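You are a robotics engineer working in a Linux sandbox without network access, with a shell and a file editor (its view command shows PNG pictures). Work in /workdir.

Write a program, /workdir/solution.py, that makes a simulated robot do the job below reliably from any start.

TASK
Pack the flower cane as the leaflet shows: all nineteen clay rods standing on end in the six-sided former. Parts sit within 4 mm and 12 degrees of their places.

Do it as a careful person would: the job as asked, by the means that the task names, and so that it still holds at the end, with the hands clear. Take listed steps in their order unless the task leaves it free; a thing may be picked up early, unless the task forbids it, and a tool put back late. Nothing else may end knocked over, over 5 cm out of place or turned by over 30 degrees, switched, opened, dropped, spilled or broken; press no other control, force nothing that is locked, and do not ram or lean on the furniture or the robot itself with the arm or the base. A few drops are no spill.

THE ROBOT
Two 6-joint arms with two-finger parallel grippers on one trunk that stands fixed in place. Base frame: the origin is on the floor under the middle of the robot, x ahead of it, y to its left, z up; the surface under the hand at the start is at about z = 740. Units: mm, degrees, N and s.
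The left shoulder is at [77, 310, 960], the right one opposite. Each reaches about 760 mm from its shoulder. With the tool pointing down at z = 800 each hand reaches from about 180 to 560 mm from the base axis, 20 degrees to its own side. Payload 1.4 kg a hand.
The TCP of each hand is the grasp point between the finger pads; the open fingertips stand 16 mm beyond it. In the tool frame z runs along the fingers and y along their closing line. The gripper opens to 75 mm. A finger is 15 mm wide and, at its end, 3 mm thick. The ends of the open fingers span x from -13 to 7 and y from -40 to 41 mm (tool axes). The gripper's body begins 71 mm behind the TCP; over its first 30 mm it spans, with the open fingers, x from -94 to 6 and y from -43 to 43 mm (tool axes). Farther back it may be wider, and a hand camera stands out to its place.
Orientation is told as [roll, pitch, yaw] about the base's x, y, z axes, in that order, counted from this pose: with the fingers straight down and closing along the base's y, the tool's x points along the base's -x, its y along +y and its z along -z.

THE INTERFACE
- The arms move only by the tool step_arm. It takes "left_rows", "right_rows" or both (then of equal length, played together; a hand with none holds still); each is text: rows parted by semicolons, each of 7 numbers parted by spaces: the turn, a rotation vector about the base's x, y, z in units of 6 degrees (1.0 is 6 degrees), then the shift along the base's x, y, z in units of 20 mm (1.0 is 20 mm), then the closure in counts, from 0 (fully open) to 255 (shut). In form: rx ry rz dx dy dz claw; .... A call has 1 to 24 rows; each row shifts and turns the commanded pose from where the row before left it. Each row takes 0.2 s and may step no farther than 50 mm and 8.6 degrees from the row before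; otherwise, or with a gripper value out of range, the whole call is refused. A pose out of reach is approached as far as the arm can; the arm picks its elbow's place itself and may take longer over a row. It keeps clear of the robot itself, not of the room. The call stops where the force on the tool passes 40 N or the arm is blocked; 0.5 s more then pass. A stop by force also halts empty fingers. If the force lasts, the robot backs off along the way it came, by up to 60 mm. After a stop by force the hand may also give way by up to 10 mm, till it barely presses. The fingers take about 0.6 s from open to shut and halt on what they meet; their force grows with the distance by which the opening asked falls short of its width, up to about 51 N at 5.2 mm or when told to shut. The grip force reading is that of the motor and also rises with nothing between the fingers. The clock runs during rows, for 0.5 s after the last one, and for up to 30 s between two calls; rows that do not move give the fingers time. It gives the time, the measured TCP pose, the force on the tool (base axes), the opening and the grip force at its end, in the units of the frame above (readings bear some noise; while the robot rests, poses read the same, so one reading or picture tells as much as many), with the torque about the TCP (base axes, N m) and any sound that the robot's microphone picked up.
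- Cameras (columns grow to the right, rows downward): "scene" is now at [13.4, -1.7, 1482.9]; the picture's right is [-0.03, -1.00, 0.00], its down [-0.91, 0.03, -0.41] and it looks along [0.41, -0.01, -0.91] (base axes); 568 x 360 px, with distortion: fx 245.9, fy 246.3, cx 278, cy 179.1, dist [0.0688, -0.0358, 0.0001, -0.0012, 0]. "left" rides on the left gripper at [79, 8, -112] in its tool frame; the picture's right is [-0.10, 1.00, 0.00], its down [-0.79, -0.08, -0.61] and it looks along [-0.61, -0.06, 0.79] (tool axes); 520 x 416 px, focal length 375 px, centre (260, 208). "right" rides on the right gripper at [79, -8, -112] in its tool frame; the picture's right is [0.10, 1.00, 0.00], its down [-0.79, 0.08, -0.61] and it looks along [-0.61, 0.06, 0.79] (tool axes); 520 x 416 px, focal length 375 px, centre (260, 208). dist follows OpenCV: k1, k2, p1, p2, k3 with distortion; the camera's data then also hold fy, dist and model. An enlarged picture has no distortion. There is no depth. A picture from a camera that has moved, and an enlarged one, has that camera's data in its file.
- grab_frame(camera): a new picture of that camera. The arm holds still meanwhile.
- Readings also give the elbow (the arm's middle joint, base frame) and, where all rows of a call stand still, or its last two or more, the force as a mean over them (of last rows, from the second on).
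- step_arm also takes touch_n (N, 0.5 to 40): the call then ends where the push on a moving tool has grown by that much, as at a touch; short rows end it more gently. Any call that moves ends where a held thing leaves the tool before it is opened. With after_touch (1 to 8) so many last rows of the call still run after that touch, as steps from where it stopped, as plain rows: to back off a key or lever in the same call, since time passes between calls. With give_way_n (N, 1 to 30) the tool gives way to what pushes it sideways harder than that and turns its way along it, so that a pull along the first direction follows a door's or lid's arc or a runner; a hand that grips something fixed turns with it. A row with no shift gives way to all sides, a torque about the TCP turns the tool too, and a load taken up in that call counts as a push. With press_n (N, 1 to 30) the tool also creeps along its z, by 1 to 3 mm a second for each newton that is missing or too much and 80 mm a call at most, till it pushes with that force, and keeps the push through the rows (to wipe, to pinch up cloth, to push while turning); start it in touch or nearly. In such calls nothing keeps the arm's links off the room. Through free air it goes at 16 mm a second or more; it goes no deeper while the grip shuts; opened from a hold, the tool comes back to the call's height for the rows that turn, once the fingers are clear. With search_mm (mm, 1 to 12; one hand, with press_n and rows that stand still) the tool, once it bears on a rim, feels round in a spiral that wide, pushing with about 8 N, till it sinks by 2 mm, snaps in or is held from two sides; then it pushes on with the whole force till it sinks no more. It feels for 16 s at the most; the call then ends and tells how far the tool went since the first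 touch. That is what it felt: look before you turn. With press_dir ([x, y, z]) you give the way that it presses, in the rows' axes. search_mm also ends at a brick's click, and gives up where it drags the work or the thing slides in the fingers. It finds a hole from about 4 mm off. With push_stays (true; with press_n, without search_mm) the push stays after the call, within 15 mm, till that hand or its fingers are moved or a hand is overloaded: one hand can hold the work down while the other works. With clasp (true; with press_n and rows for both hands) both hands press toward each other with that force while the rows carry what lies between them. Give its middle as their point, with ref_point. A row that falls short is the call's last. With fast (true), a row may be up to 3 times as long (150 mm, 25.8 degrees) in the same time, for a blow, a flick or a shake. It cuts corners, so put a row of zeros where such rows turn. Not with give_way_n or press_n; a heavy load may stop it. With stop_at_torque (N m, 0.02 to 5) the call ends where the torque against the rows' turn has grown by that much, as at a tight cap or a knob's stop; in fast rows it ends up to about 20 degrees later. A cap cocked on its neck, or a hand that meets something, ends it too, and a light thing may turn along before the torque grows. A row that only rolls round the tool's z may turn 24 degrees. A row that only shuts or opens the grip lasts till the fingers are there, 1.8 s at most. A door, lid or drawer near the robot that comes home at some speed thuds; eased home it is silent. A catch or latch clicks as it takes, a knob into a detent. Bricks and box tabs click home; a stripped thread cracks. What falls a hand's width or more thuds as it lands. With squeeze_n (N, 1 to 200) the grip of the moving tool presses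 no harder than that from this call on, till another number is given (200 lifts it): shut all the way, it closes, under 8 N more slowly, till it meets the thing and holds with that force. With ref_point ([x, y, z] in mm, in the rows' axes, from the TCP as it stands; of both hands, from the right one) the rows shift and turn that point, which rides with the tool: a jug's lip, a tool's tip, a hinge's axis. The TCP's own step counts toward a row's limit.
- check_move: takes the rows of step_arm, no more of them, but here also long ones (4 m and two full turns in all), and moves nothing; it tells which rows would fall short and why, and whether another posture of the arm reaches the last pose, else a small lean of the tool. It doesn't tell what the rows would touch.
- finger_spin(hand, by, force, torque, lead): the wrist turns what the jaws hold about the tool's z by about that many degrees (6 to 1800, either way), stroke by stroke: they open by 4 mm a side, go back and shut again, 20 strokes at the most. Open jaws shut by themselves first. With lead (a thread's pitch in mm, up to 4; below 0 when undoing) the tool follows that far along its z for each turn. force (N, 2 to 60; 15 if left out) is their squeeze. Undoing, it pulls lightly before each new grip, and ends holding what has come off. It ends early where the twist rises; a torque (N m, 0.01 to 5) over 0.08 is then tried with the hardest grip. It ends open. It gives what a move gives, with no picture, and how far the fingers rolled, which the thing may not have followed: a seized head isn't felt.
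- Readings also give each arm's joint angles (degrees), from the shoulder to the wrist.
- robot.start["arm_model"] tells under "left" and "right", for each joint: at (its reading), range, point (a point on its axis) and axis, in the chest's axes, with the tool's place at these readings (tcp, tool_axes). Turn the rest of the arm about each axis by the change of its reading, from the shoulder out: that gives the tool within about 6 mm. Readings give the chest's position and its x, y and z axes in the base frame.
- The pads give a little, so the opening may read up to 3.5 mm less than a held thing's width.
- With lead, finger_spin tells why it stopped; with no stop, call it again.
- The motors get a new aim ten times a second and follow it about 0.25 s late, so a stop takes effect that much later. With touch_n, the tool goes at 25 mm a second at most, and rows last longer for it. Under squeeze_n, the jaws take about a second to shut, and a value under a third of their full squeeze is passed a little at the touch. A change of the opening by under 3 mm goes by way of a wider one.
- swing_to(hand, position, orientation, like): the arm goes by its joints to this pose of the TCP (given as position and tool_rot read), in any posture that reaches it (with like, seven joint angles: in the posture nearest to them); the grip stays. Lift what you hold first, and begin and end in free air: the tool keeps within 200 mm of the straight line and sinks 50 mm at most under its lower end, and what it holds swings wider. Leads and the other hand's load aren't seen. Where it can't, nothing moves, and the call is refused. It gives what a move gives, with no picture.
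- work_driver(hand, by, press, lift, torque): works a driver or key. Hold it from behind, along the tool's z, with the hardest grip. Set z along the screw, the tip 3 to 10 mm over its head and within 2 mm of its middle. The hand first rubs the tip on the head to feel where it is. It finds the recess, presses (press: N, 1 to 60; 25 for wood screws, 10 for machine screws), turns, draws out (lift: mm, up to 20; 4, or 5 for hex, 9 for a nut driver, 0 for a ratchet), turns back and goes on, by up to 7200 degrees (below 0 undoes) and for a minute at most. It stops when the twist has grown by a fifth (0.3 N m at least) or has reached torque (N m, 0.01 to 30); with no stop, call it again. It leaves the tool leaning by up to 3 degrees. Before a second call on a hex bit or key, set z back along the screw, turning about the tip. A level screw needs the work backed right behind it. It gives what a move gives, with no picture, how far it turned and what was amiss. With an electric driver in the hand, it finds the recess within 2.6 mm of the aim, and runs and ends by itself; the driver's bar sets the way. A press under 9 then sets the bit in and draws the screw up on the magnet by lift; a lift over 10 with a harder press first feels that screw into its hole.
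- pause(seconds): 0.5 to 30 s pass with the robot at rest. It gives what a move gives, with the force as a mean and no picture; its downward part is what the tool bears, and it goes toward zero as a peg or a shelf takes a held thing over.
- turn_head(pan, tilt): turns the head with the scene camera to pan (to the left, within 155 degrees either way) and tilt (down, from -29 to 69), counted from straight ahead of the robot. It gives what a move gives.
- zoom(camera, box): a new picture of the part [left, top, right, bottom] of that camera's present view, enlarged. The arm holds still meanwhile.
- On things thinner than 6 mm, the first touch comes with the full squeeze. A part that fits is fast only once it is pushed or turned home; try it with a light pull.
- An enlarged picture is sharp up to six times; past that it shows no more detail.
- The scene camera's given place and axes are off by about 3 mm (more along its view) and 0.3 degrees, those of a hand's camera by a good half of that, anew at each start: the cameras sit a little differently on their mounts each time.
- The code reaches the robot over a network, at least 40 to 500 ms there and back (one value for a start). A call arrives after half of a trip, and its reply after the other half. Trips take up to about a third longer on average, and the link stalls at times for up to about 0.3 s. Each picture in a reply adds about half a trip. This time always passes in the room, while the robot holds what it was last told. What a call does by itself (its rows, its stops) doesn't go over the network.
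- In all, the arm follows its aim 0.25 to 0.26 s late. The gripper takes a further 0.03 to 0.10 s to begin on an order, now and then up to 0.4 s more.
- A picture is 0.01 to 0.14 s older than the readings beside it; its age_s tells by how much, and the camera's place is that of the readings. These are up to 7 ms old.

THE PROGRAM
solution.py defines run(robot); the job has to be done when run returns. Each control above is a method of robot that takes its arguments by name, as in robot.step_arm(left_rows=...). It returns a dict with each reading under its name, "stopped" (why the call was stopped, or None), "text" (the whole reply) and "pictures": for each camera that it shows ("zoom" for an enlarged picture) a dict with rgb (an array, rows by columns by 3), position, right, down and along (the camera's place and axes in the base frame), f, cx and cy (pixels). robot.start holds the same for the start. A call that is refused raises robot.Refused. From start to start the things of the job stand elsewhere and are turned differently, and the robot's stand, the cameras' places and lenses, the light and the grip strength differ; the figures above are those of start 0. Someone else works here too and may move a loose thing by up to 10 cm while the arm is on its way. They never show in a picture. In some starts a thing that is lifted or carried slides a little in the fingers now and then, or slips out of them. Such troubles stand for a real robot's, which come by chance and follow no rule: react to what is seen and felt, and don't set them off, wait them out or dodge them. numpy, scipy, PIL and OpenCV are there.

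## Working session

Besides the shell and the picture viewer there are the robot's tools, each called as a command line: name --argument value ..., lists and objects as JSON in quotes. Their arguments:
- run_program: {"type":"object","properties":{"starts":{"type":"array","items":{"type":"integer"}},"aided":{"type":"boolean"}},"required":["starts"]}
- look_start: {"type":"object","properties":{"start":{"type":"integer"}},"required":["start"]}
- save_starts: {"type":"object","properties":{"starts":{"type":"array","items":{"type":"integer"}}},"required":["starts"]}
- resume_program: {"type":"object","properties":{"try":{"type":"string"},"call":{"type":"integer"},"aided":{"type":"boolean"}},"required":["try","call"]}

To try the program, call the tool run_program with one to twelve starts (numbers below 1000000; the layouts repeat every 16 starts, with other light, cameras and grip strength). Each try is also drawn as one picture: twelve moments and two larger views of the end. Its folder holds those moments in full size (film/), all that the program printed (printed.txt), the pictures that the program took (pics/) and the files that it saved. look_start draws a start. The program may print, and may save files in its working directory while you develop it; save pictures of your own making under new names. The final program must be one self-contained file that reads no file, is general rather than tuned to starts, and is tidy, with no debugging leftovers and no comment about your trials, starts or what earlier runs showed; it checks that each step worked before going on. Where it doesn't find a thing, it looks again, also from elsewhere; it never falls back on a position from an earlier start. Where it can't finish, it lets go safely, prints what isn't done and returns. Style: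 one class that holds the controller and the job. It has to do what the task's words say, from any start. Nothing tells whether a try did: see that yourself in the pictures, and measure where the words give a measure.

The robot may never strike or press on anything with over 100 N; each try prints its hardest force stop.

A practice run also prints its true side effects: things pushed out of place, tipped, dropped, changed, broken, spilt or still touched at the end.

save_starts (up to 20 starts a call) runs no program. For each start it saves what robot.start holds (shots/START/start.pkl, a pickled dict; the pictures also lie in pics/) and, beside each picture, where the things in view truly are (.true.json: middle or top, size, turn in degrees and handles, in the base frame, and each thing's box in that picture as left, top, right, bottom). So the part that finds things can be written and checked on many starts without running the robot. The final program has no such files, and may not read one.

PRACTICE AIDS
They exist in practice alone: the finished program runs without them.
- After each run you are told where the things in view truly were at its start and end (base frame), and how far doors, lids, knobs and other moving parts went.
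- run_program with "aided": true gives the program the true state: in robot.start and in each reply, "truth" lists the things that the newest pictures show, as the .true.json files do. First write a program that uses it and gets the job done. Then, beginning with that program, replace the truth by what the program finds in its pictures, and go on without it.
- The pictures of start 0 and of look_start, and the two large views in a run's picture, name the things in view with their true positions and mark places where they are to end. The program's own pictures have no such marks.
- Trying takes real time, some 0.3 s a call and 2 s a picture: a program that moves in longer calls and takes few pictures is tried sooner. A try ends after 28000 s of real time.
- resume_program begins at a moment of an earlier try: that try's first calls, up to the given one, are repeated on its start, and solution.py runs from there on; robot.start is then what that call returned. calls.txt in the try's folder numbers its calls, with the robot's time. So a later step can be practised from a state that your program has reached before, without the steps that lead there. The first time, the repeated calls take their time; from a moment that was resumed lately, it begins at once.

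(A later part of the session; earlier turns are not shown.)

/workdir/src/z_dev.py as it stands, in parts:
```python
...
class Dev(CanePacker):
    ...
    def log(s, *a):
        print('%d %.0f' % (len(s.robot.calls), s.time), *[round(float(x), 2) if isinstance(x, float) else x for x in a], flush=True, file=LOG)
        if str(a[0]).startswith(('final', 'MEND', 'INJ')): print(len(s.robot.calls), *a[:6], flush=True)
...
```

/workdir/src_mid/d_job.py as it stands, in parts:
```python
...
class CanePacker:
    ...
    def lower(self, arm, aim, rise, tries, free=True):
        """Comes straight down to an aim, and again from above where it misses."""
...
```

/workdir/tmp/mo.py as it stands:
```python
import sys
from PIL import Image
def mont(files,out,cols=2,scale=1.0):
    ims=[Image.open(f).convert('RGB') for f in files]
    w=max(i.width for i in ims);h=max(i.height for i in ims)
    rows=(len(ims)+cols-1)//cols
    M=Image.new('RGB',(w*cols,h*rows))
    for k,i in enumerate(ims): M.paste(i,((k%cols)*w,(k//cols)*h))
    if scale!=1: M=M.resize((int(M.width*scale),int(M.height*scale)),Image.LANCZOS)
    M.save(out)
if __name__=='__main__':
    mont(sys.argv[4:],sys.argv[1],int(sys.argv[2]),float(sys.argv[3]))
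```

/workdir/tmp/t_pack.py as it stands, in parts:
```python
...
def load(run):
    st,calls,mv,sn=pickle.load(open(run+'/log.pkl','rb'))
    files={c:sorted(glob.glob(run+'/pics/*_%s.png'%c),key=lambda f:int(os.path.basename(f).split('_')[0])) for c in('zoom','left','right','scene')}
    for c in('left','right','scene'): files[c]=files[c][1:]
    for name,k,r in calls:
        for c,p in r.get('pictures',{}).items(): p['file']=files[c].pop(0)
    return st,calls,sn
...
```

run_program --starts '[199,203,206,193,195,200,204,197]'

```text
start 199: the program ran to its end; ended at 1513 s after 700 calls; force stops 0; side effects: none; picture: runs/023_start199/film.png
truly, at the start (base frame, mm): petal rod middle [374.0, 170.0, 763.0], turned -96.0 degrees; petal rod middle [372.0, 227.0, 763.0], turned -99.0 degrees; petal rod middle [369.0, 284.0, 763.0], turned -98.0 degrees; petal rod middle [449.0, 173.0, 763.0], turned -78.0 degrees; petal rod middle [514.0, 255.0, 750.0], turned 108.0 degrees; petal rod middle [460.0, 305.0, 763.0], turned 2.0 degrees; leaf rod middle [367.0, 343.0, 763.0], turned -99.0 degrees; leaf rod middle [442.0, 346.0, 763.0], turned -90.0 degrees; leaf rod middle [365.0, 402.0, 763.0], turned -100.0 degrees; leaf rod middle [362.0, -296.0, 763.0], turned -98.0 degrees; leaf rod middle [433.0, -319.0, 763.0], turned -109.0 degrees; leaf rod middle [329.0, -358.0, 763.0], turned -155.0 degrees; filler rod middle [415.0, -131.0, 763.0], turned -120.0 degrees; filler rod middle [397.0, -186.0, 763.0], turned -102.0 degrees; filler rod middle [380.0, -240.0, 763.0], turned -115.0 degrees; filler rod middle [491.0, -156.0, 763.0], turned -111.0 degrees
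truly, at the end (base frame, mm): petal rod middle [484.0, -10.0, 765.0], turned -30.0 degrees; petal rod middle [465.0, -21.0, 765.0], turned -90.0 degrees; petal rod middle [466.0, 21.0, 765.0], turned 91.0 degrees; petal rod middle [447.0, 11.0, 765.0], turned 150.0 degrees; petal rod middle [446.0, -9.0, 765.0], turned -150.0 degrees; petal rod middle [483.0, 10.0, 765.0], turned 30.0 degrees; leaf rod middle [484.0, 33.0, 765.0], turned 61.0 degrees; leaf rod middle [427.0, 1.0, 765.0], turned -178.0 degrees; leaf rod middle [446.0, 33.0, 765.0], turned 120.0 degrees; leaf rod middle [503.0, 0.0, 765.0], turned -1.0 degrees; leaf rod middle [446.0, -33.0, 765.0], turned -120.0 degrees; leaf rod middle [484.0, -32.0, 765.0], turned -60.0 degrees; filler rod middle [464.0, 38.0, 765.0], turned 90.0 degrees; filler rod middle [498.0, 19.0, 765.0], turned 30.0 degrees; filler rod middle [432.0, -19.0, 765.0], turned -150.0 degrees; filler rod middle [433.0, 20.0, 765.0], turned 150.0 degrees
288 MEND repack leaf -120 [-2.   -0.88  0.    0.   -3.6 ]
288 MEND leaf -120 [-2.   -0.88  0.    0.   -3.6 ] right cost 0.4 gap 37.6
Setback: the leaf rod isn't where it was.
342 MEND repack leaf -60 [-3.78  0.82  0.    0.    2.15]
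342 MEND leaf -60 [-3.78  0.82  0.    0.    2.15] right cost 0.4 gap 41.1
All nineteen rods stand in their places.
700 final [1.29 1.13 0.   0.   1.22] mends 2 setbacks 1
wall 1975 cpu 89

start 203: the program ran to its end; ended at 1481 s after 690 calls; force stops 0; side effects: none; picture: runs/023_start203/film.png
truly, at the start (base frame, mm): petal rod middle [328.0, 1.0, 763.0], turned -102.0 degrees; petal rod middle [331.0, 58.0, 763.0], turned -105.0 degrees; petal rod middle [335.0, 115.0, 763.0], turned -104.0 degrees; petal rod middle [403.0, -4.0, 763.0], turned -84.0 degrees; petal rod middle [406.0, 53.0, 763.0], turned -101.0 degrees; petal rod middle [410.0, 110.0, 763.0], turned -97.0 degrees; leaf rod middle [339.0, 173.0, 763.0], turned -105.0 degrees; leaf rod middle [414.0, 169.0, 763.0], turned -96.0 degrees; leaf rod middle [343.0, 232.0, 763.0], turned -105.0 degrees; leaf rod middle [424.0, -453.0, 763.0], turned -83.0 degrees; leaf rod middle [499.0, -457.0, 763.0], turned -94.0 degrees; leaf rod middle [314.0, -456.0, 757.0], turned -67.0 degrees; filler rod middle [433.0, -280.0, 763.0], turned -105.0 degrees; filler rod middle [430.0, -337.0, 763.0], turned -88.0 degrees; filler rod middle [427.0, -394.0, 763.0], turned -100.0 degrees; filler rod middle [513.0, -284.0, 763.0], turned -96.0 degrees
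truly, at the end (base frame, mm): petal rod middle [483.0, -161.0, 765.0], turned -30.0 degrees; petal rod middle [466.0, -171.0, 765.0], turned -91.0 degrees; petal rod middle [465.0, -129.0, 765.0], turned 91.0 degrees; petal rod middle [484.0, -140.0, 765.0], turned 30.0 degrees; petal rod middle [448.0, -139.0, 765.0], turned 149.0 degrees; petal rod middle [449.0, -160.0, 765.0], turned -150.0 degrees; leaf rod middle [503.0, -150.0, 765.0], turned 0.0 degrees; leaf rod middle [447.0, -183.0, 765.0], turned -120.0 degrees; leaf rod middle [428.0, -149.0, 765.0], turned -179.0 degrees; leaf rod middle [484.0, -183.0, 765.0], turned -60.0 degrees; leaf rod middle [484.0, -117.0, 765.0], turned 60.0 degrees; leaf rod middle [446.0, -117.0, 765.0], turned 119.0 degrees; filler rod middle [465.0, -112.0, 765.0], turned 90.0 degrees; filler rod middle [498.0, -130.0, 765.0], turned 30.0 degrees; filler rod middle [498.0, -168.0, 765.0], turned -30.0 degrees; filler rod middle [432.0, -131.0, 765.0], turned 150.0 degrees
598 MEND petal -150 [-2.55  0.49  0.    0.    1.33] right cost 1.8 gap 46.8
610 MEND petal -150 [-1.43  0.49  0.    0.    0.72] right cost 1.8 gap 44.4
622 MEND repack leaf -60 [ 2.74  1.29  1.28  8.15 -0.78]
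622 MEND repack leaf -60 [ 2.74  1.29  1.28  8.15 -0.78]
622 MEND leaf -60 [ 2.74  1.29  1.28  8.15 -0.78] right cost 0.0 gap 0.0
All nineteen rods stand in their places.
690 final [1.58 1.29 0.   0.   0.76] mends 6 setbacks 0
wall 1950 cpu 92

start 206: the program ran to its end; ended at 1710 s after 727 calls; force stops 0; side effects: none; picture: runs/023_start206/film.png
truly, at the start (base frame, mm): petal rod middle [470.0, 225.0, 763.0], turned -102.0 degrees; petal rod middle [474.0, 282.0, 763.0], turned -105.0 degrees; petal rod middle [478.0, 338.0, 763.0], turned -104.0 degrees; petal rod middle [545.0, 220.0, 763.0], turned -84.0 degrees; petal rod middle [549.0, 277.0, 763.0], turned -101.0 degrees; petal rod middle [553.0, 334.0, 763.0], turned -97.0 degrees; leaf rod middle [482.0, 397.0, 763.0], turned -105.0 degrees; leaf rod middle [556.0, 392.0, 763.0], turned -96.0 degrees; leaf rod middle [485.0, 456.0, 763.0], turned -106.0 degrees; leaf rod middle [436.0, -248.0, 763.0], turned -78.0 degrees; leaf rod middle [511.0, -246.0, 763.0], turned -89.0 degrees; leaf rod middle [326.0, -301.0, 757.0], turned 72.0 degrees; filler rod middle [430.0, -75.0, 763.0], turned -100.0 degrees; filler rod middle [432.0, -132.0, 763.0], turned -83.0 degrees; filler rod middle [434.0, -189.0, 763.0], turned -95.0 degrees; filler rod middle [510.0, -72.0, 763.0], turned -91.0 degrees
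truly, at the end (base frame, mm): petal rod middle [447.0, 39.0, 765.0], turned -150.0 degrees; petal rod middle [483.0, 61.0, 765.0], turned 30.0 degrees; petal rod middle [483.0, 39.0, 765.0], turned -30.0 degrees; petal rod middle [465.0, 29.0, 765.0], turned -90.0 degrees; petal rod middle [465.0, 71.0, 765.0], turned 90.0 degrees; petal rod middle [448.0, 60.0, 765.0], turned 150.0 degrees; leaf rod middle [503.0, 50.0, 765.0], turned 0.0 degrees; leaf rod middle [484.0, 17.0, 765.0], turned -60.0 degrees; leaf rod middle [446.0, 17.0, 765.0], turned -120.0 degrees; leaf rod middle [427.0, 50.0, 765.0], turned 180.0 degrees; leaf rod middle [445.0, 83.0, 765.0], turned 117.0 degrees; leaf rod middle [484.0, 83.0, 765.0], turned 60.0 degrees; filler rod middle [498.0, 70.0, 765.0], turned 30.0 degrees; filler rod middle [465.0, 12.0, 765.0], turned -90.0 degrees; filler rod middle [432.0, 31.0, 765.0], turned -150.0 degrees; filler rod middle [431.0, 68.0, 765.0], turned 150.0 degrees
Setback: the leaf rod isn't where it was.
All nineteen rods stand in their places.
727 final [1.18 1.94 0.   0.   3.05] mends 0 setbacks 1
wall 2189 cpu 117

start 193: the program ran to its end; ended at 1474 s after 654 calls; force stops 0; side effects: none; picture: runs/023_start193/film.png
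truly, at the start (base frame, mm): petal rod middle [480.0, 104.0, 763.0], turned -91.0 degrees; petal rod middle [472.0, 161.0, 763.0], turned -94.0 degrees; petal rod middle [465.0, 217.0, 763.0], turned -93.0 degrees; petal rod middle [587.0, 123.0, 763.0], turned -170.0 degrees; petal rod middle [547.0, 171.0, 763.0], turned -90.0 degrees; petal rod middle [539.0, 227.0, 763.0], turned -86.0 degrees; leaf rod middle [457.0, 276.0, 763.0], turned -94.0 degrees; leaf rod middle [531.0, 286.0, 763.0], turned -85.0 degrees; leaf rod middle [449.0, 334.0, 763.0], turned -94.0 degrees; leaf rod middle [399.0, -361.0, 763.0], turned -73.0 degrees; leaf rod middle [473.0, -352.0, 763.0], turned -85.0 degrees; leaf rod middle [382.0, -468.0, 746.0], turned -172.0 degrees; filler rod middle [361.0, -193.0, 763.0], turned -19.0 degrees; filler rod middle [385.0, -245.0, 763.0], turned -78.0 degrees; filler rod middle [413.0, -305.0, 763.0], turned -86.0 degrees; filler rod middle [485.0, -181.0, 763.0], turned -122.0 degrees
truly, at the end (base frame, mm): petal rod middle [482.0, -38.0, 765.0], turned 30.0 degrees; petal rod middle [484.0, -60.0, 765.0], turned -30.0 degrees; petal rod middle [446.0, -39.0, 765.0], turned 150.0 degrees; petal rod middle [464.0, -29.0, 765.0], turned 89.0 degrees; petal rod middle [466.0, -71.0, 765.0], turned -90.0 degrees; petal rod middle [447.0, -61.0, 765.0], turned -150.0 degrees; leaf rod middle [484.0, -83.0, 765.0], turned -62.0 degrees; leaf rod middle [427.0, -50.0, 765.0], turned -180.0 degrees; leaf rod middle [445.0, -17.0, 765.0], turned 117.0 degrees; leaf rod middle [482.0, -17.0, 765.0], turned 60.0 degrees; leaf rod middle [503.0, -50.0, 765.0], turned 0.0 degrees; leaf rod middle [446.0, -83.0, 765.0], turned -120.0 degrees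; filler rod middle [498.0, -31.0, 765.0], turned 30.0 degrees; filler rod middle [498.0, -69.0, 765.0], turned -30.0 degrees; filler rod middle [464.0, -12.0, 765.0], turned 90.0 degrees; filler rod middle [431.0, -32.0, 765.0], turned 150.0 degrees
321 MEND repack leaf -60 [-2.83 -0.72 -0.    0.    0.11]
321 MEND leaf -60 [-2.83 -0.72 -0.    0.    0.11] right cost 0.3 gap 39.2
480 MEND petal 30 [-2.83  1.18  0.    0.    0.81] left cost 0.7 gap 47.3
All nineteen rods stand in their places.
654 final [1.26 1.75 0.   0.   2.63] mends 2 setbacks 0
wall 1867 cpu 74

start 195: the program ran to its end; ended at 1662 s after 762 calls; force stops 0; side effects: none; picture: runs/023_start195/film.png
truly, at the start (base frame, mm): petal rod middle [523.0, 90.0, 763.0], turned -97.0 degrees; petal rod middle [522.0, 147.0, 763.0], turned -100.0 degrees; petal rod middle [521.0, 204.0, 763.0], turned -99.0 degrees; petal rod middle [598.0, 91.0, 763.0], turned -79.0 degrees; petal rod middle [597.0, 148.0, 763.0], turned -96.0 degrees; petal rod middle [596.0, 205.0, 763.0], turned -92.0 degrees; leaf rod middle [519.0, 263.0, 763.0], turned -100.0 degrees; leaf rod middle [594.0, 264.0, 763.0], turned -91.0 degrees; leaf rod middle [518.0, 322.0, 763.0], turned -101.0 degrees; leaf rod middle [408.0, -376.0, 763.0], turned -72.0 degrees; leaf rod middle [482.0, -365.0, 763.0], turned -83.0 degrees; leaf rod middle [385.0, -450.0, 763.0], turned -172.0 degrees; filler rod middle [383.0, -205.0, 763.0], turned -94.0 degrees; filler rod middle [391.0, -261.0, 763.0], turned -77.0 degrees; filler rod middle [399.0, -318.0, 763.0], turned -89.0 degrees; filler rod middle [462.0, -193.0, 763.0], turned -85.0 degrees
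truly, at the end (base frame, mm): petal rod middle [584.0, -59.0, 765.0], turned -30.0 degrees; petal rod middle [566.0, -28.0, 765.0], turned 90.0 degrees; petal rod middle [584.0, -40.0, 765.0], turned 30.0 degrees; petal rod middle [565.0, -71.0, 765.0], turned -90.0 degrees; petal rod middle [546.0, -59.0, 765.0], turned -150.0 degrees; petal rod middle [548.0, -38.0, 765.0], turned 151.0 degrees; leaf rod middle [585.0, -17.0, 765.0], turned 62.0 degrees; leaf rod middle [584.0, -83.0, 765.0], turned -60.0 degrees; leaf rod middle [546.0, -17.0, 765.0], turned 121.0 degrees; leaf rod middle [603.0, -50.0, 765.0], turned 0.0 degrees; leaf rod middle [546.0, -83.0, 765.0], turned -120.0 degrees; leaf rod middle [527.0, -49.0, 765.0], turned -178.0 degrees; filler rod middle [532.0, -70.0, 765.0], turned -150.0 degrees; filler rod middle [565.0, -12.0, 765.0], turned 90.0 degrees; filler rod middle [598.0, -70.0, 765.0], turned -30.0 degrees; filler rod middle [533.0, -30.0, 765.0], turned 150.0 degrees
All nineteen rods stand in their places.
762 final [1.1  1.37 0.   0.   2.71] mends 0 setbacks 0
wall 2139 cpu 67

start 200: the program ran to its end; ended at 5334 s after 2463 calls; force stops 0; side effects: cane leaf5 on the floor; picture: runs/023_start200/film.png
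truly, at the start (base frame, mm): petal rod middle [356.0, 241.0, 763.0], turned -126.0 degrees; petal rod middle [382.0, 292.0, 763.0], turned -129.0 degrees; petal rod middle [408.0, 342.0, 763.0], turned -128.0 degrees; petal rod middle [422.0, 207.0, 763.0], turned -108.0 degrees; petal rod middle [449.0, 257.0, 763.0], turned -125.0 degrees; petal rod middle [475.0, 308.0, 763.0], turned -121.0 degrees; leaf rod middle [435.0, 395.0, 763.0], turned -129.0 degrees; leaf rod middle [502.0, 360.0, 763.0], turned -120.0 degrees; leaf rod middle [462.0, 447.0, 763.0], turned -129.0 degrees; leaf rod middle [452.0, -244.0, 763.0], turned -103.0 degrees; leaf rod middle [522.0, -273.0, 763.0], turned -114.0 degrees; leaf rod middle [370.0, -283.0, 746.0], turned 55.0 degrees; filler rod middle [518.0, -84.0, 763.0], turned -124.0 degrees; filler rod middle [481.0, -125.0, 763.0], turned 69.0 degrees; filler rod middle [475.0, -189.0, 763.0], turned -120.0 degrees; filler rod middle [592.0, -114.0, 763.0], turned -116.0 degrees
truly, at the end (base frame, mm): petal rod middle [356.0, 241.0, 763.0], turned -126.0 degrees; petal rod middle [382.0, 292.0, 763.0], turned -129.0 degrees; petal rod middle [408.0, 342.0, 763.0], turned -128.0 degrees; petal rod middle [422.0, 207.0, 763.0], turned -108.0 degrees; petal rod middle [449.0, 257.0, 763.0], turned -125.0 degrees; petal rod middle [475.0, 308.0, 763.0], turned -121.0 degrees; leaf rod middle [534.0, 83.0, 765.0], turned 58.0 degrees; leaf rod middle [477.0, 50.0, 765.0], turned -180.0 degrees; leaf rod middle [496.0, 83.0, 765.0], turned 120.0 degrees; leaf rod middle [553.0, 50.0, 765.0], turned 0.0 degrees; leaf rod middle [534.0, 17.0, 765.0], turned -60.0 degrees; filler rod middle [483.0, 31.0, 765.0], turned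 -150.0 degrees; filler rod middle [547.0, 69.0, 765.0], turned 29.0 degrees; filler rod middle [481.0, 67.0, 765.0], turned 150.0 degrees; filler rod middle [514.0, 88.0, 765.0], turned 90.0 degrees; filler rod middle [515.0, 12.0, 765.0], turned -90.0 degrees
Setback: the right arm stopped: stopped in row 21 (right hand): the held thing left the tool; the commanded pose is now the measured one.
Setback: the right arm stopped: stopped in row 10 (right hand): the held thing left the tool; the commanded pose is now the measured one.
Setback: a leaf rod isn't found.
Setback: a leaf rod isn't found.
Setback: a leaf rod isn't found.
Setback: a leaf rod isn't found.
Setback: a leaf rod isn't found.
Setback: a leaf rod isn't found.
Setback: a leaf rod isn't found.
Setback: a leaf rod isn't found.
Setback: no leaf rod can be taken.
Setback: a leaf rod isn't found.
Setback: a leaf rod isn't found.
Setback: no leaf rod can be taken.
Setback: a leaf rod isn't found.
Setback: a leaf rod isn't found.
Setback: a leaf rod isn't found.
Setback: a leaf rod isn't found.
Setback: a leaf rod isn't found.
Setback: a leaf rod isn't found.
Setback: a leaf rod isn't found.
Setback: a leaf rod isn't found.
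Setback: a leaf rod isn't found.
Setback: a leaf rod isn't found.
Setback: a leaf rod isn't found.
Setback: a leaf rod isn't found.
Setback: a leaf rod isn't found.
Setback: a leaf rod isn't found.
Setback: a leaf rod isn't found.
Setback: a leaf rod isn't found.
Not done: 1 x leaf not packed; 6 x petal not packed; 1 x centre not packed.
2463 final [0.79 2.42 0.   0.   1.2 ] mends 0 setbacks 30
wall 5337 cpu 505

start 204: the program ran to its end; ended at 1429 s after 686 calls; force stops 0; side effects: none; picture: runs/023_start204/film.png
truly, at the start (base frame, mm): petal rod middle [258.0, 41.0, 763.0], turned -123.0 degrees; petal rod middle [282.0, 92.0, 763.0], turned -126.0 degrees; petal rod middle [306.0, 144.0, 763.0], turned -125.0 degrees; petal rod middle [326.0, 9.0, 763.0], turned -106.0 degrees; petal rod middle [350.0, 61.0, 763.0], turned -123.0 degrees; petal rod middle [374.0, 112.0, 763.0], turned -118.0 degrees; leaf rod middle [331.0, 197.0, 763.0], turned -126.0 degrees; leaf rod middle [399.0, 166.0, 763.0], turned -117.0 degrees; leaf rod middle [356.0, 251.0, 763.0], turned -127.0 degrees; leaf rod middle [431.0, -411.0, 763.0], turned -93.0 degrees; leaf rod middle [504.0, -428.0, 763.0], turned -105.0 degrees; leaf rod middle [361.0, -432.0, 746.0], turned 58.0 degrees; filler rod middle [470.0, -242.0, 763.0], turned -115.0 degrees; filler rod middle [457.0, -298.0, 763.0], turned -98.0 degrees; filler rod middle [444.0, -353.0, 763.0], turned -111.0 degrees; filler rod middle [548.0, -261.0, 763.0], turned -107.0 degrees
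truly, at the end (base frame, mm): petal rod middle [483.0, -91.0, 765.0], turned 33.0 degrees; petal rod middle [483.0, -111.0, 765.0], turned -28.0 degrees; petal rod middle [447.0, -89.0, 765.0], turned 150.0 degrees; petal rod middle [464.0, -121.0, 765.0], turned -90.0 degrees; petal rod middle [465.0, -80.0, 765.0], turned 90.0 degrees; petal rod middle [446.0, -110.0, 765.0], turned -150.0 degrees; leaf rod middle [446.0, -67.0, 765.0], turned 120.0 degrees; leaf rod middle [484.0, -133.0, 765.0], turned -58.0 degrees; leaf rod middle [427.0, -101.0, 765.0], turned 180.0 degrees; leaf rod middle [483.0, -67.0, 765.0], turned 60.0 degrees; leaf rod middle [503.0, -100.0, 765.0], turned 3.0 degrees; leaf rod middle [446.0, -133.0, 765.0], turned -119.0 degrees; filler rod middle [498.0, -81.0, 765.0], turned 30.0 degrees; filler rod middle [498.0, -120.0, 765.0], turned -30.0 degrees; filler rod middle [465.0, -62.0, 765.0], turned 90.0 degrees; filler rod middle [432.0, -120.0, 765.0], turned -150.0 degrees
Setback: the right arm stopped: stopped in row 10 (right hand): the held thing left the tool; the commanded pose is now the measured one.
All nineteen rods stand in their places.
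686 final [1.02 1.4  0.   0.   3.29] mends 0 setbacks 1
wall 1875 cpu 74

start 197: the program ran to its end; ended at 1554 s after 723 calls; force stops 0; side effects: none; picture: runs/023_start197/film.png
truly, at the start (base frame, mm): petal rod middle [303.0, 42.0, 763.0], turned -120.0 degrees; petal rod middle [325.0, 94.0, 763.0], turned -123.0 degrees; petal rod middle [346.0, 147.0, 763.0], turned -122.0 degrees; petal rod middle [373.0, 14.0, 763.0], turned -102.0 degrees; petal rod middle [394.0, 67.0, 763.0], turned -119.0 degrees; petal rod middle [415.0, 119.0, 763.0], turned -115.0 degrees; leaf rod middle [368.0, 202.0, 763.0], turned -123.0 degrees; leaf rod middle [393.0, 269.0, 763.0], turned -125.0 degrees; leaf rod middle [349.0, -445.0, 763.0], turned -99.0 degrees; leaf rod middle [420.0, -470.0, 763.0], turned -111.0 degrees; filler rod middle [406.0, -282.0, 763.0], turned -121.0 degrees; filler rod middle [387.0, -336.0, 763.0], turned -104.0 degrees; filler rod middle [369.0, -390.0, 763.0], turned -116.0 degrees; filler rod middle [481.0, -308.0, 763.0], turned -112.0 degrees; filler rod middle [487.0, -375.0, 763.0], turned 154.0 degrees; filler rod middle [444.0, -416.0, 763.0], turned -109.0 degrees
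truly, at the end (base frame, mm): petal rod middle [464.0, -129.0, 765.0], turned 90.0 degrees; petal rod middle [447.0, -139.0, 765.0], turned 150.0 degrees; petal rod middle [483.0, -160.0, 765.0], turned -30.0 degrees; petal rod middle [447.0, -159.0, 765.0], turned -151.0 degrees; petal rod middle [465.0, -171.0, 765.0], turned -90.0 degrees; petal rod middle [483.0, -139.0, 765.0], turned 30.0 degrees; leaf rod middle [503.0, -150.0, 765.0], turned 0.0 degrees; leaf rod middle [446.0, -183.0, 765.0], turned -120.0 degrees; leaf rod middle [446.0, -117.0, 765.0], turned 120.0 degrees; leaf rod middle [484.0, -117.0, 765.0], turned 60.0 degrees; leaf rod middle [427.0, -150.0, 765.0], turned 180.0 degrees; leaf rod middle [483.0, -183.0, 765.0], turned -60.0 degrees; filler rod middle [498.0, -131.0, 765.0], turned 30.0 degrees; filler rod middle [432.0, -131.0, 765.0], turned 150.0 degrees; filler rod middle [432.0, -169.0, 765.0], turned -150.0 degrees; filler rod middle [464.0, -188.0, 765.0], turned -90.0 degrees
363 MEND repack leaf -120 [-4.65  0.28  0.    0.    5.53]
363 MEND leaf -120 [-4.65  0.28  0.    0.    5.53] right cost 1.3 gap 42.8
552 MEND petal -150 [-1.01 -1.05  0.    0.   -0.37] right cost 0.6 gap 43.5
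All nineteen rods stand in their places.
723 final [1.53 1.21 0.   0.   0.56] mends 2 setbacks 0
wall 2005 cpu 80
```

```bash
cd /workdir; grep -nE "STOP|TROUBLE|plan leaf|set down|survey" runs/023_start200/log.txt | cut -c1-200 | head -24; L=$(grep -n STOP runs/023_start200/log.txt | sed -n 1p | cut -d: -f1); sed -n "$((L-8)),$((L+22))p" runs/023_start200/log.txt | cut -c1-220
```

```text
3:12 9 survey [521.56  51.13] -0.19 19 53 [('leaf', array([ 375.41, -285.13,  746.15]))]
102:102 213 set down [ 410. -160.  757.] 6.6 stands True lean 0.0
226:210 442 set down [370. -40. 757.] 6.2 stands True lean 0.0
261:244 519 plan leaf 0 right [ 457.34 -245.38  763.  ] cost 10.4 width 26.6 play 15 True tilt 55
266:249 535 plan leaf 0 right [ 458.06 -244.22  762.83] cost 10.3 width 26.6 play 15 True tilt 55
294:273 583 plan leaf -60 right [ 527.59 -274.16  763.  ] cost 1.9 width 26.6 play 15 True tilt 35
298:276 592 plan leaf -60 right [ 527.45 -273.25  762.02] cost 2.2 width 26.6 play 15 True tilt 35
325:298 631 plan leaf 180 left [508.06 363.43 763.  ] cost 1.5 width 26.6 play 15 True tilt 20
330:302 646 plan leaf 180 left [508.57 363.23 761.93] cost 1.0 width 26.6 play 15 True tilt 20
368:330 701 plan leaf 60 left [440.87 398.21 763.  ] cost 6.1 width 26.6 play 15 False tilt 0
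372:332 709 plan leaf 60 left [441.39 398.37 762.63] cost 6.2 width 26.6 play 15 False tilt -0
377:339 723 set down [290. 280. 757.] 6.1 stands True lean 0.0
381:347 743 plan leaf 60 left [290. 280. 757.] cost 1.1 width 26.6 play 15 True tilt 25
385:350 752 plan leaf 60 left [289.75 279.31 756.11] cost 1.1 width 26.6 play 15 True tilt 25
413:372 791 plan leaf 120 left [468.47 451.11 763.  ] cost 4.3 width 26.6 play 15 True tilt -10
417:375 798 plan leaf 120 left [468.49 451.13 763.52] cost 6.9 width 26.6 play 15 False tilt -5
422:382 812 set down [290. 280. 757.] 6.2 stands True lean 0.0
426:390 831 plan leaf 120 left [290. 280. 757.] cost 1.1 width 26.6 play 15 True tilt 25
430:393 841 plan leaf 120 left [288.7  279.92 756.44] cost 1.1 width 26.6 play 15 True tilt 25
465:419 889 plan leaf -120 right [ 375.41 -285.13  746.15] cost 10.8 width 25.9 play 15 False tilt 40
470:423 904 plan leaf -120 right [ 375.45 -283.44  745.97] cost 10.4 width 25.9 play 15 False tilt 40
478:433 930 set down [ 329.91 -159.45  757.16] 8.7 stands True lean 8.0
480:434 935 STOP stopped in row 21 (right hand): the held thing left the tool; the commanded pose is now the measured one [  7.64   8.98 -11.95  15.98  -1.41  19.36] [1.9, 2.1, -1.4] t joints allow a 
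485:435 936 TROUBLE the right arm stopped: stopped in row 21 (right hand): the held thing left the tool; the commanded pose is now the measured one
426 914     glide [ 0.    8.65  0.96 -9.39  0.    0.  ] [-0.    0.03 -0.5   0.97  0.    0.  ] miss [ 1.01  1.28 -1.25  0.19 -0.35  0.07]
427 917     glide [ 0.    0.53 -0.06 -0.78  0.    0.  ] [-0.   -0.63  1.52 -2.7   0.    0.  ] miss [-1.72 -2.   -1.46 -0.43  0.17  0.07]
428 920     glide [0.   0.12 0.16 0.23 0.   0.  ] [-0.   -0.63  1.52 -2.7   0.    0.  ] miss [-2.1  -2.44 -1.38 -0.46  0.19  0.08]
429 923     glide [0.   0.03 0.26 0.26 0.   0.  ] [-0.   -0.63  1.52 -2.7   0.    0.  ] miss [-2.18 -2.55 -1.77 -0.38  0.13  0.08]
431 926   grip 24.6 25.9
433 930   held 1 1.0 88 [-1.55  0.24 -0.01  1.18  0.19 -2.71] gap 24.6
433 930 set down [ 329.91 -159.45  757.16] 8.7 stands True lean 8.0
433 930   travel 2 14.0 [30. 30.]
434 935 STOP stopped in row 21 (right hand): the held thing left the tool; the commanded pose is now the measured one [  7.64   8.98 -11.95  15.98  -1.41  19.36] [1.9, 2.1, -1.4] t joints allow a turn about the tool's z 
chest position: [-0.1, -0.1, 960.2]
chest axes: [[1.0, 0.0, 0.0], [0.0, 1.0, 0.0001], [0.0, -0.0001, 1.0]]
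head pan, tilt: [0.0, 56.9]
stopped in row 21 (right hand): the held thing left the tool; the commanded pose is now the measured one
435 936 TROUBLE the right arm stopped: stopped in row 21 (right hand): the held thing left the tool; the commanded pose is now the measured one
436 939   travel 1 14.0 [30. 30.]
445 944 survey [521.56  51.13] -0.19 8 47 [('leaf', array([ 307.16, -205.6 ,  746.15]))]
445 944   travel 1 14.0 [30. 30.]
448 957   former 1 44 0.92 866 [ 0.36 -0.95  0.91 -0.11 -0.01 -0.03]
448 957 plan leaf -120 right [ 307.16 -205.6   746.15] cost 11.2 width 25.9 play 15 False tilt -35
448 957   travel 1 14.0 [30. 30.]
450 968   travel 1 11.1 [30.   27.09]
452 973   fits leaf [(1.0, 'ly')]
452 973   rod 17 [   0.19    1.05    1.9  -103.43  134.49  -57.08]
452 973 plan leaf -120 right [ 307.4  -204.85  747.31] cost 10.9 width 25.8 play 15 False tilt -35
454 980     glide [ 1.31  1.8   0.34 -1.34 -1.09  1.55] [-0.42  0.64 -0.87  0.81  0.45 -0.64] miss [ 1.5   0.26 -0.62 -0.03 -0.22  0.06]
455 984     glide [ 0.    4.56 -0.69 -4.08  0.    0.  ] [ 0.   -0.51  0.65 -0.64 -0.   -0.  ] miss [-3.27  1.25 -1.11  0.16  0.64  0.06]
456 987     glide [ 0.    0.24  0.43 -0.    0.    0.  ] [-0.   -1.3   1.65 -1.58  0.    0.  ] miss [-5.38  1.73 -1.34  0.28  1.2   0.06]
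457 990     glide [0.   0.48 0.51 0.25 0.   0.  ] [-0.   -1.3   1.65 -1.58  0.    0.  ] miss [-4.93  1.63 -1.23  0.23  0.97  0.06]
458 993     glide [0.   0.3  0.65 0.06 0.   0.  ] [ 0.    1.3  -1.65  1.58 -0.   -0.  ] miss [-1.86  0.94 -1.17  0.06  0.19  0.06]
460 996   grip 25.3 25.8
462 999   held 1 1.0 37 [ 0.05 -0.02 -0.32  0.06  0.49  0.03] gap 25.3
```

View /workdir/runs/023_start200/film.png

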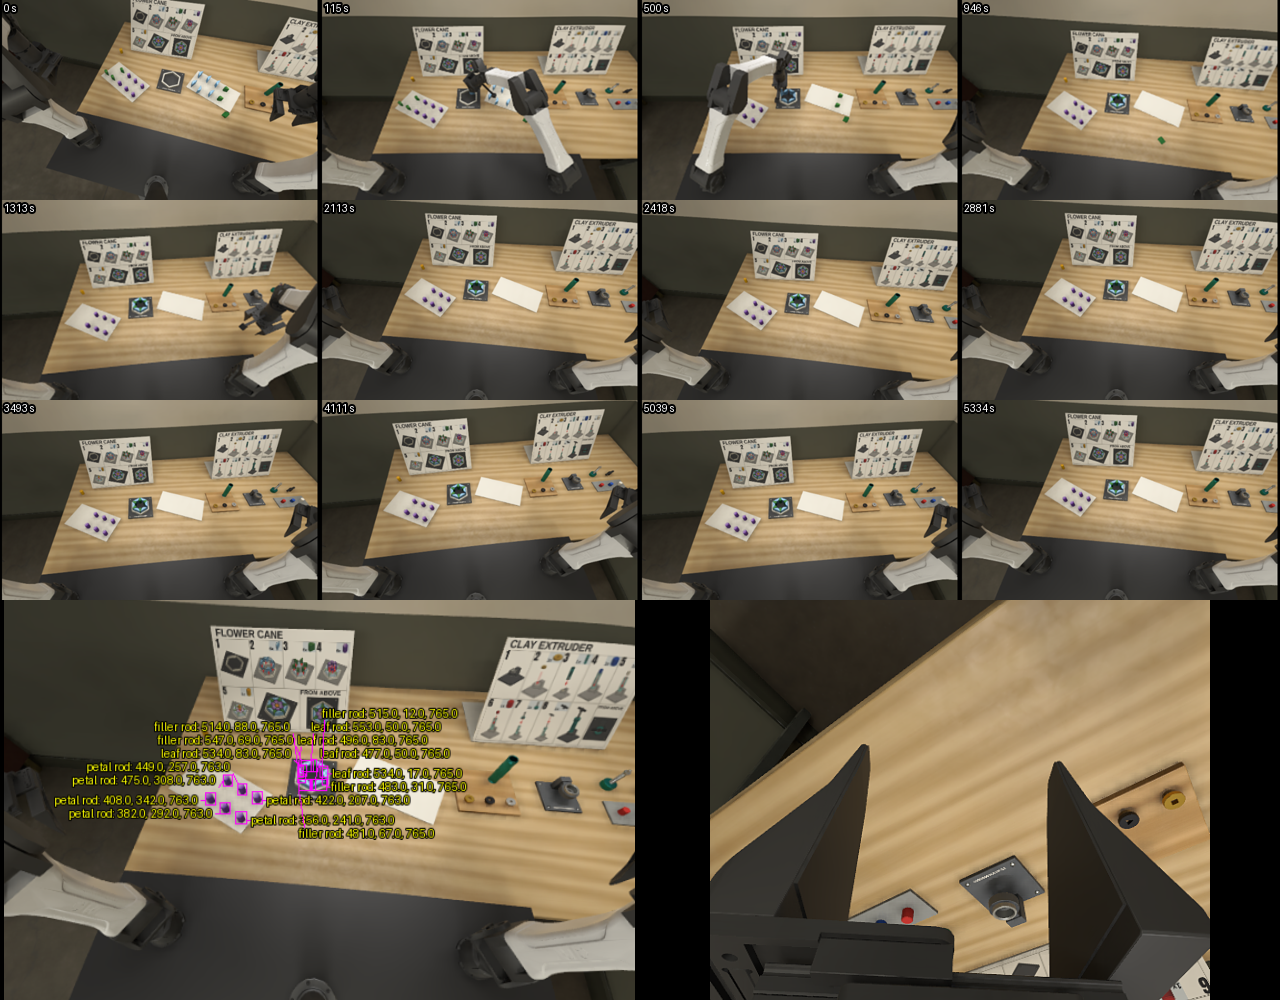

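```bash
cd /workdir && L=$(grep -n STOP runs/023_start200/log.txt | sed -n 2p | cut -d: -f1); sed -n "$((L-3)),$((L))p" runs/023_start200/log.txt | cut -c1-220; echo; L=$(grep -n STOP runs/023_start204/log.txt | sed -n 1p | cut -d: -f1); sed -n "$((L-14)),$((L))p" runs/023_start204/log.txt | cut -c1-200;  sed -n "$((L+5)),$((L+36))p" runs/023_start204/log.txt | grep -v glide | cut -c1-200; ls runs/023_start200 | grep -E "dbg_04(2[0-9]|3[0-9]|5[0-9]|6[0-9])"
```

```text
462 999   travel 3 14.0 [30. 30.]
465 1007   still held 0.89 33 0.6 [ 0.49  0.58 -0.14 -0.03  0.15 -0.75]
466 1011     glide [  0.1   10.34   0.9  -11.53   0.47  -0.01] [-1.25 -0.08 -0.51  1.14  2.75  0.64] miss [ 1.1   2.29 -1.11 -0.51  0.11 -0.34]
467 1014 STOP stopped in row 10 (right hand): the held thing left the tool; the commanded pose is now the measured one [-0.27  0.55 -0.31 -0.54  0.09  0.24] [-0.7, -0.5, 1.5] 1]

498 1056   still held 0.49 37 0.9 [ 0.07 -0.09  0.15  0.26  0.38 -0.06]
498 1056   former 1 7 0.83 764 [ 0.6   0.2  -0.14 -0.02 -0.09  0.05]
498 1056   steer 0 [ 1.01 -0.65  0.16  0.04  0.12  0.12]
498 1056   release [ 0.99  0.65  9.79 -0.04 -0.12 -0.12] depth [8.14]
502 1061   former 1 16 0.75 783 [-0.16  0.07  0.25 -0.07  0.18 -0.09]
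502 1061   placed petal 90 0.82 75 [0.14 0.55 0.   0.   0.   0.07] dz -0.1
502 1061 plan petal -30 right [323.17   2.62 763.  ] cost 0.6 width 19.3 play 15 True tilt 15
502 1061   travel 2 2.0 [30.    9.66]
504 1067   fits petal [(0.77, -106)]
504 1067   rod 12 [ 0.2  -0.45  0.15  0.    0.   -5.63]
504 1067 plan petal -30 right [323.34   2.27 763.12] cost 1.1 width 19.3 play 15 True tilt 15
506 1072     glide [-0.16  0.9  -0.17  0.54 -0.58 -5.68] [-0.63 -0.88  1.57 -1.79  1.48  0.47] miss [-0.2   0.45 -0.3   0.05 -0.14  0.14]
507 1075     glide [ 0.    1.44  0.92 -2.44  0.    0.  ] [ 0.    0.42 -0.78  0.86 -0.   -0.  ] miss [-0.61 -0.35 -0.42 -0.   -0.12  0.14]
509 1078   grip 19.0 19.3
510 1081 STOP stopped in row 10 (right hand): the held thing left the tool; the commanded pose is now the measured one [ 0.48 -1.08 -0.59  0.65 -0.17  0.31] [-2.3, -0.9, -0.5] 71.9]
stopped in row 10 (right hand): the held thing left the tool; the commanded pose is now the measured one
511 1082 TROUBLE the right arm stopped: stopped in row 10 (right hand): the held thing left the tool; the commanded pose is now the measured one
512 1084   travel 1 14.0 [30. 30.]
522 1092 survey [ 461.54 -107.24] -0.3 5 28 []
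522 1092   travel 1 14.0 [30. 30.]
525 1102   former 1 38 0.84 937 [-0.01  0.01 -0.21  0.27  0.18 -0.12]
525 1102 plan petal -30 right [280.17  85.86 763.  ] cost 0.6 width 19.3 play 15 True tilt 15
525 1102   travel 2 2.0 [30.    9.54]
528 1111   fits petal [(0.79, -126)]
528 1111   rod 13 [-0.46  0.43  1.2   0.   -0.   -5.91]
528 1111 plan petal -30 right [279.83  86.18 763.95] cost 1.1 width 19.3 play 15 True tilt 15
533 1123   grip 19.0 19.3
535 1126   held 1 1.0 95 [ 0.32  0.05 -0.7  -0.2  -0.22  0.22] gap 19.0
536 1127 insert cost 0.2 drop 10.4 room -0.1 [ 0.8 -0.6] [ 2.  -0.6]
536 1127   travel 2 2.0 [30. 12.]
539 1134   still held 0.59 57 0.9 [-0.13 -0.21 -0.09 -0.13 -0.38 -0.25]
539 1134   former 1 15 0.76 777 [-0.38 -0.01 -0.07 -0.01  0.15 -0.15]
539 1134   steer 0 [-0.37  1.84 -7.8  -0.    0.14  0.17]
541 1138   still held 0.57 55 1.2 [-0.14 -0.46  0.19  0.59  0.22  0.01]
541 1138   former 1 5 0.76 771 [ 0.06 -0.07  0.11 -0.02  0.02 -0.04]
541 1138   steer 1 [ 1.27 -0.14  1.15  0.09 -0.2  -0.11]
543 1141   still held 0.54 49 1.2 [-0.13 -0.4   0.13  0.55  0.27  0.19]
543 1141   former 1 4 0.78 765 [ 0.06  0.11  0.12  0.02 -0.01 -0.01]
543 1141   entered [-0.47 -0.08  4.78 -0.06 -0.08  0.11]
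544 1144 insert cost 0.2 drop 10.4 room -0.1 [ 0.8 -0.6] [ 2.  -0.6]
545 1144   still held 0.53 51 0.9 [-0.02 -0.33  0.01  0.09 -0.42  0.03]
545 1144   former 1 5 0.77 777 [-0.06 -0.04 -0.2  -0.04 -0.01 -0.  ]
545 1144   steer 0 [ 0.11 -0.08 -4.    0.07  0.24 -0.11]
dbg_0423_119.jpg
dbg_0433_120.jpg
dbg_0452_122.jpg
dbg_0462_123.jpg
```

```bash
cd /workdir && for r in runs/023_start{193,197,199,203,206} runs/020_start101; do f=$r/log.txt; [ -f $f ] || f=$r/printed.txt; echo == $r; L=$(grep -n "'ly'" $f | tail -1 | cut -d: -f1); sed -n "$((L)),$((L+20))p" $f | grep -E "fits|plan|grip|held|set down|miss" | cut -c1-170 | sed -E 's/glide \[[^]]*\] \[[^]]*\]/glide/' | head -12; done
```

```text
== runs/023_start193
393 881   fits leaf [(0.91, 'ly')]
393 881 plan leaf -120 right [ 382.43 -474.01  747.42] cost 9.9 width 25.8 play 15 False tilt 40
395 887     glide miss [ 1.75  0.75  0.98  0.22 -0.22 -0.15]
396 891     glide miss [ 1.    0.7  -0.29  0.38  0.21 -0.17]
398 895   grip 25.1 25.8
400 898   held 1 1.0 88 [-0.26 -0.12 -0.05  0.36 -1.04 -0.38] gap 25.1
400 898 set down [ 290.81 -279.73  757.25] 8.1 stands True lean 8.0
403 908   still held 1.0 88 0.4 [-0.03 -0.09  0.15  0.07  0.22 -0.22]
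404 912     glide miss [ 1.23  4.36 -1.11 -0.84  0.2   0.15]
405 915     glide miss [-0.08 -3.22 -1.08  0.53 -0.04  0.11]
409 924 plan leaf -120 right [ 290. -280.  757.] cost 0.2 width 26.6 play 15 True tilt 5
411 929   fits leaf [(0.92, -91)]
== runs/023_start197
429 910   fits leaf [(0.98, 'ly')]
429 910 plan leaf -60 right [ 261.52 -526.18  748.57] cost 11.0 width 25.8 play 15 False tilt -35
431 915     glide miss [ 0.67 -1.05  1.97 -0.21 -0.06  0.15]
432 919     glide miss [-1.4   2.01 -1.02  0.51  0.43  0.15]
433 922     glide miss [-0.93  1.32 -1.71  0.43  0.38  0.15]
434 925     glide miss [-0.05  0.47 -0.91 -0.02  0.68  0.44]
436 928   grip 25.5 25.8
438 931   held 1 1.0 37 [0.58 0.03 0.32 0.32 1.11 0.53] gap 25.5
438 931 set down [ 290.1  -279.69  757.14] 8.4 stands True lean 8.0
441 938   still held 1.0 37 0.6 [0.09 0.16 0.02 0.1  0.23 0.82]
442 943     glide miss [ 0.57 -0.59  0.85  0.36 -0.09 -0.37]
446 951 plan leaf -60 right [ 290. -280.  757.] cost 0.2 width 26.6 play 15 True tilt 5
== runs/023_start199
626 1344   fits petal [(0.88, 'ly')]
626 1344 plan petal -150 left [519.74 260.16 749.07] cost 8.9 width 21.8 play 15 False tilt 45
628 1351     glide miss [ 0.61  1.12 -0.12  0.31 -0.09  0.06]
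629 1355     glide miss [ 1.48  0.61 -0.02 -0.04 -0.48  0.23]
631 1358   grip 21.5 21.8
633 1361   held 1 1.0 81 [-0.27  0.05 -0.21 -0.25 -0.78 -0.2 ] gap 21.5
633 1361 set down [290.06 280.   757.25] 7.2 stands True lean 4.0
636 1370   still held 0.75 61 0.7 [-0.1   0.04 -0.07 -0.43  0.32  0.44]
637 1374     glide miss [ 3.34 -0.19 -0.04  0.1  -0.75 -0.13]
641 1383 plan petal -150 left [290. 280. 757.] cost 0.6 width 19.3 play 15 True tilt 20
644 1390   fits petal [(0.79, -180)]
644 1390 plan petal -150 left [291.05 280.5  757.64] cost 0.6 width 19.3 play 15 True tilt 20
== runs/023_start203
636 1347   fits centre [(0.88, 'ly')]
636 1347 plan centre 0 left [484.61 236.31 748.03] cost 9.3 width 19.3 play 15 False tilt 45
638 1356     glide miss [ 0.18 -0.16 -0.02  0.12  0.09 -0.08]
639 1360     glide miss [ 0.5  -0.16 -0.25  0.13 -0.22 -0.08]
641 1363   grip 18.7 19.3
643 1366   held 1 0.96 72 [ 0.32  0.03 -1.4  -0.02 -0.07 -0.17] gap 18.7
643 1366 set down [249.95 120.08 757.26] 7.0 stands True lean 4.0
646 1375   still held 0.95 71 0.1 [ 0.01  0.01  0.05  0.05 -0.05  0.01]
647 1380     glide miss [ 3.67 -1.08 -1.16  0.19  1.04  0.01]
651 1388 plan centre 0 right [250. 120. 757.] cost 0.7 width 19.3 play 15 True tilt 0
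656 1405   fits centre [(0.93, 0)]
656 1405 plan centre 0 right [253.42 117.44 761.07] cost 0.3 width 19.3 play 15 True tilt -0
== runs/023_start206
676 1573   fits centre [(0.88, 'ly')]
676 1573 plan centre 0 left [371.64 198.78 746.07] cost 9.0 width 19.3 play 15 False tilt -35
678 1585     glide miss [ 0.35  0.05  1.25  0.05  0.23 -0.11]
679 1590     glide miss [-0.24 -3.09 -4.77 -0.55  0.3  -0.1 ]
680 1593     glide miss [-0.18 -3.   -4.73 -0.32  0.22 -0.09]
681 1596     glide miss [-0.04 -3.16 -4.83 -0.4   0.14 -0.06]
682 1599     glide miss [-1.53 -3.83 -4.97 -0.39 -0.67  0.35]
684 1602   grip 19.0 19.3
686 1606   held 1 1.0 31 [ 2.14  0.01 -4.93  0.09 -0.58 -0.25] gap 19.0
686 1606 set down [370.41 200.   757.58] 7.1 stands True lean 8.0
689 1616   still held 0.84 26 0.6 [ 0.47 -0.05 -0.04  0.04 -0.64  0.13]
690 1620     glide miss [ 2.06  0.74 -1.13 -0.2   0.59 -0.05]
== runs/020_start101
403 881   fits leaf [(np.float64(0.97), np.float64(0.82), np.float64(1.97), 'ly'), (np.float64(0.28), np.float64(0.62), np.float64(1.16), 'ly')]
403 881 plan leaf 120 right [ 260.39 -536.38  746.86] cost 9.8 width 25.9 False tilt 45
405 888     glide miss [ 0.77  1.17 -1.11  0.38 -0.33 -0.19]
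406 892     glide miss [-1.16  0.11 -1.62  0.14  0.19 -0.  ]
407 895     glide miss [-0.91 -0.71 -0.6  -0.06 -0.36 -0.24]
409 899   grip 24.8 25.9
411 902   held 1 1.0 88 [-0.77 -0.01  1.09 -0.28  0.13  0.95] gap 24.8
411 902 set down [ 250.26 -280.22  757.04] 6.9 stands True lean 4.0
414 910   still held 1.0 88 0.3 [-0.06  0.03  0.08  0.12  0.02 -0.15]
415 915     glide miss [-1.89 -1.25  1.65  0.16 -0.25 -0.03]
419 924 plan leaf 120 right [ 250. -280.  757.] cost 0.2 width 26.6 True tilt 5
422 933   fits leaf [(np.float64(0.97), np.float64(0.88), np.float64(1.97), -150)]
```

```bash
cd /workdir && grep -nE "^46[0-9] " runs/023_start200/log.txt | cut -c1-160; grep -nE "^4[78][0-9] " runs/023_start200/log.txt | cut -c1-160 | head -8; ls runs/023_start200/pics | sed -n '/^04[2-8]/p;/^4[2-8]/p' | grep -v json | tr '\n' ' '; ls runs/023_start200/film; sed -n '430,436p;462,470p' runs/023_start200/calls.txt | cut -c1-200
```

```text
501:460 996   grip 25.3 25.8
502:462 999   held 1 1.0 37 [ 0.05 -0.02 -0.32  0.06  0.49  0.03] gap 25.3
503:462 999 set down [330.13 -39.86 757.14] 8.3 stands True lean 8.0
504:462 999   travel 3 14.0 [30. 30.]
505:465 1007   still held 0.89 33 0.6 [ 0.49  0.58 -0.14 -0.03  0.15 -0.75]
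506:466 1011     glide [  0.1   10.34   0.9  -11.53   0.47  -0.01] [-1.25 -0.08 -0.51  1.14  2.75  0.64] miss [ 1.1   2.29 -1.11 -0.51  0.11 -0.34]
507:467 1014 STOP stopped in row 10 (right hand): the held thing left the tool; the commanded pose is now the measured one [-0.27  0.55 -0.31 -0.54  0.09  0.24]
513:468 1015 TROUBLE the right arm stopped: stopped in row 10 (right hand): the held thing left the tool; the commanded pose is now the measured one
514:469 1018   travel 1 14.0 [30. 30.]
515:479 1025 survey [521.56  51.13] -0.19 7 55 []
516:479 1025   travel 1 14.0 [30. 30.]
517:482 1036   former 1 42 0.92 848 [-0.12  0.66 -0.52  0.03  0.05 -0.16]
518:482 1036   travel 1 14.0 [30. 30.]
519:484 1040   former 1 7 0.86 760 [-0.15 -0.09 -0.53  0.06  0.05  0.04]
520:484 1040   travel 1 14.0 [30. 30.]
521:486 1045   former 1 13 0.85 953 [ 0.1  -0.34  0.38 -0.06  0.03  0.03]
522:486 1045   travel 1 14.0 [30. 30.]
042_right.png 045_right.png 422_left.png 430_zoom.png 433_left.png 441_left.png 449_zoom.png 453_left.png 454_zoom.png 457_left.png 459_left.png 462_left.png 464_left.png 468_zoom.png 473_right.png 483_zoom.png 00_0s.png
01_115s.png
02_500s.png
03_946s.png
04_1313s.png
05_2113s.png
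06_2418s.png
07_2881s.png
08_3493s.png
09_4111s.png
10_5039s.png
11_5334s.png
430 923.9 s step_arm
431 926.3 s step_arm
432 929.5 s step_arm
433 929.6 s zoom
434 935.3 s step_arm
435 936.2 s swing_to
436 939.2 s step_arm
462 999.1 s zoom
463 1005.8 s step_arm
464 1007.0 s step_arm
465 1007.1 s grab_frame
466 1011.3 s step_arm
467 1013.9 s step_arm
468 1014.6 s swing_to
469 1017.9 s step_arm
470 1023.3 s step_arm
```

```bash
cd /workdir && cat > tmp/t_drop.py <<'EOF'
import pickle,sys,numpy as np
st,calls,moves,snaps=pickle.load(open('runs/023_start200/log.pkl','rb'))
for n in range(462,470):
    name,k,r=calls[n-1]
    print(n,name,r['right_position'],r['right_tool_rot'],r['right_finger_gap'],r['right_grasp_force'],r['right_force'],[l for l in r['text'].split('\n') if 'sound' in l.lower() or 'thud' in l.lower() or 'heard' in l.lower()])
for n in (433,434,435,436): 
    name,k,r=calls[n-1]
    print(n,name,r['right_position'],r['right_tool_rot'],r['right_finger_gap'],r['right_grasp_force'],r['right_force'],[l for l in r['text'].split('\n') if 'sound' in l.lower() or 'thud' in l.lower() or 'heard' in l.lower()])
print([ (i+1,r.get('sound')) for i,(n,k,r) in enumerate(calls) if r.get('sound')][:10]); print(calls[468][2].keys())
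EOF
python tmp/t_drop.py; python tmp/mo.py tmp/m1.png 3 .8 runs/023_start200/dbg_0423_119.jpg runs/023_start200/dbg_0433_120.jpg runs/023_start200/dbg_0452_122.jpg runs/023_start200/dbg_0462_123.jpg $(ls runs/023_start200/dbg_048[2-6]*) runs/023_start200/film/03_946s.png
```

```text
Traceback (most recent call last):
  File "/workdir/tmp/t_drop.py", line 5, in <module>
    print(n,name,r['right_position'],r['right_tool_rot'],r['right_finger_gap'],r['right_grasp_force'],r['right_force'],[l for l in r['text'].split('\n') if 'sound' in l.lower() or 'thud' in l.lower() or 'heard' in l.lower()])
                 ~^^^^^^^^^^^^^^^^^^
KeyError: 'right_position'
```

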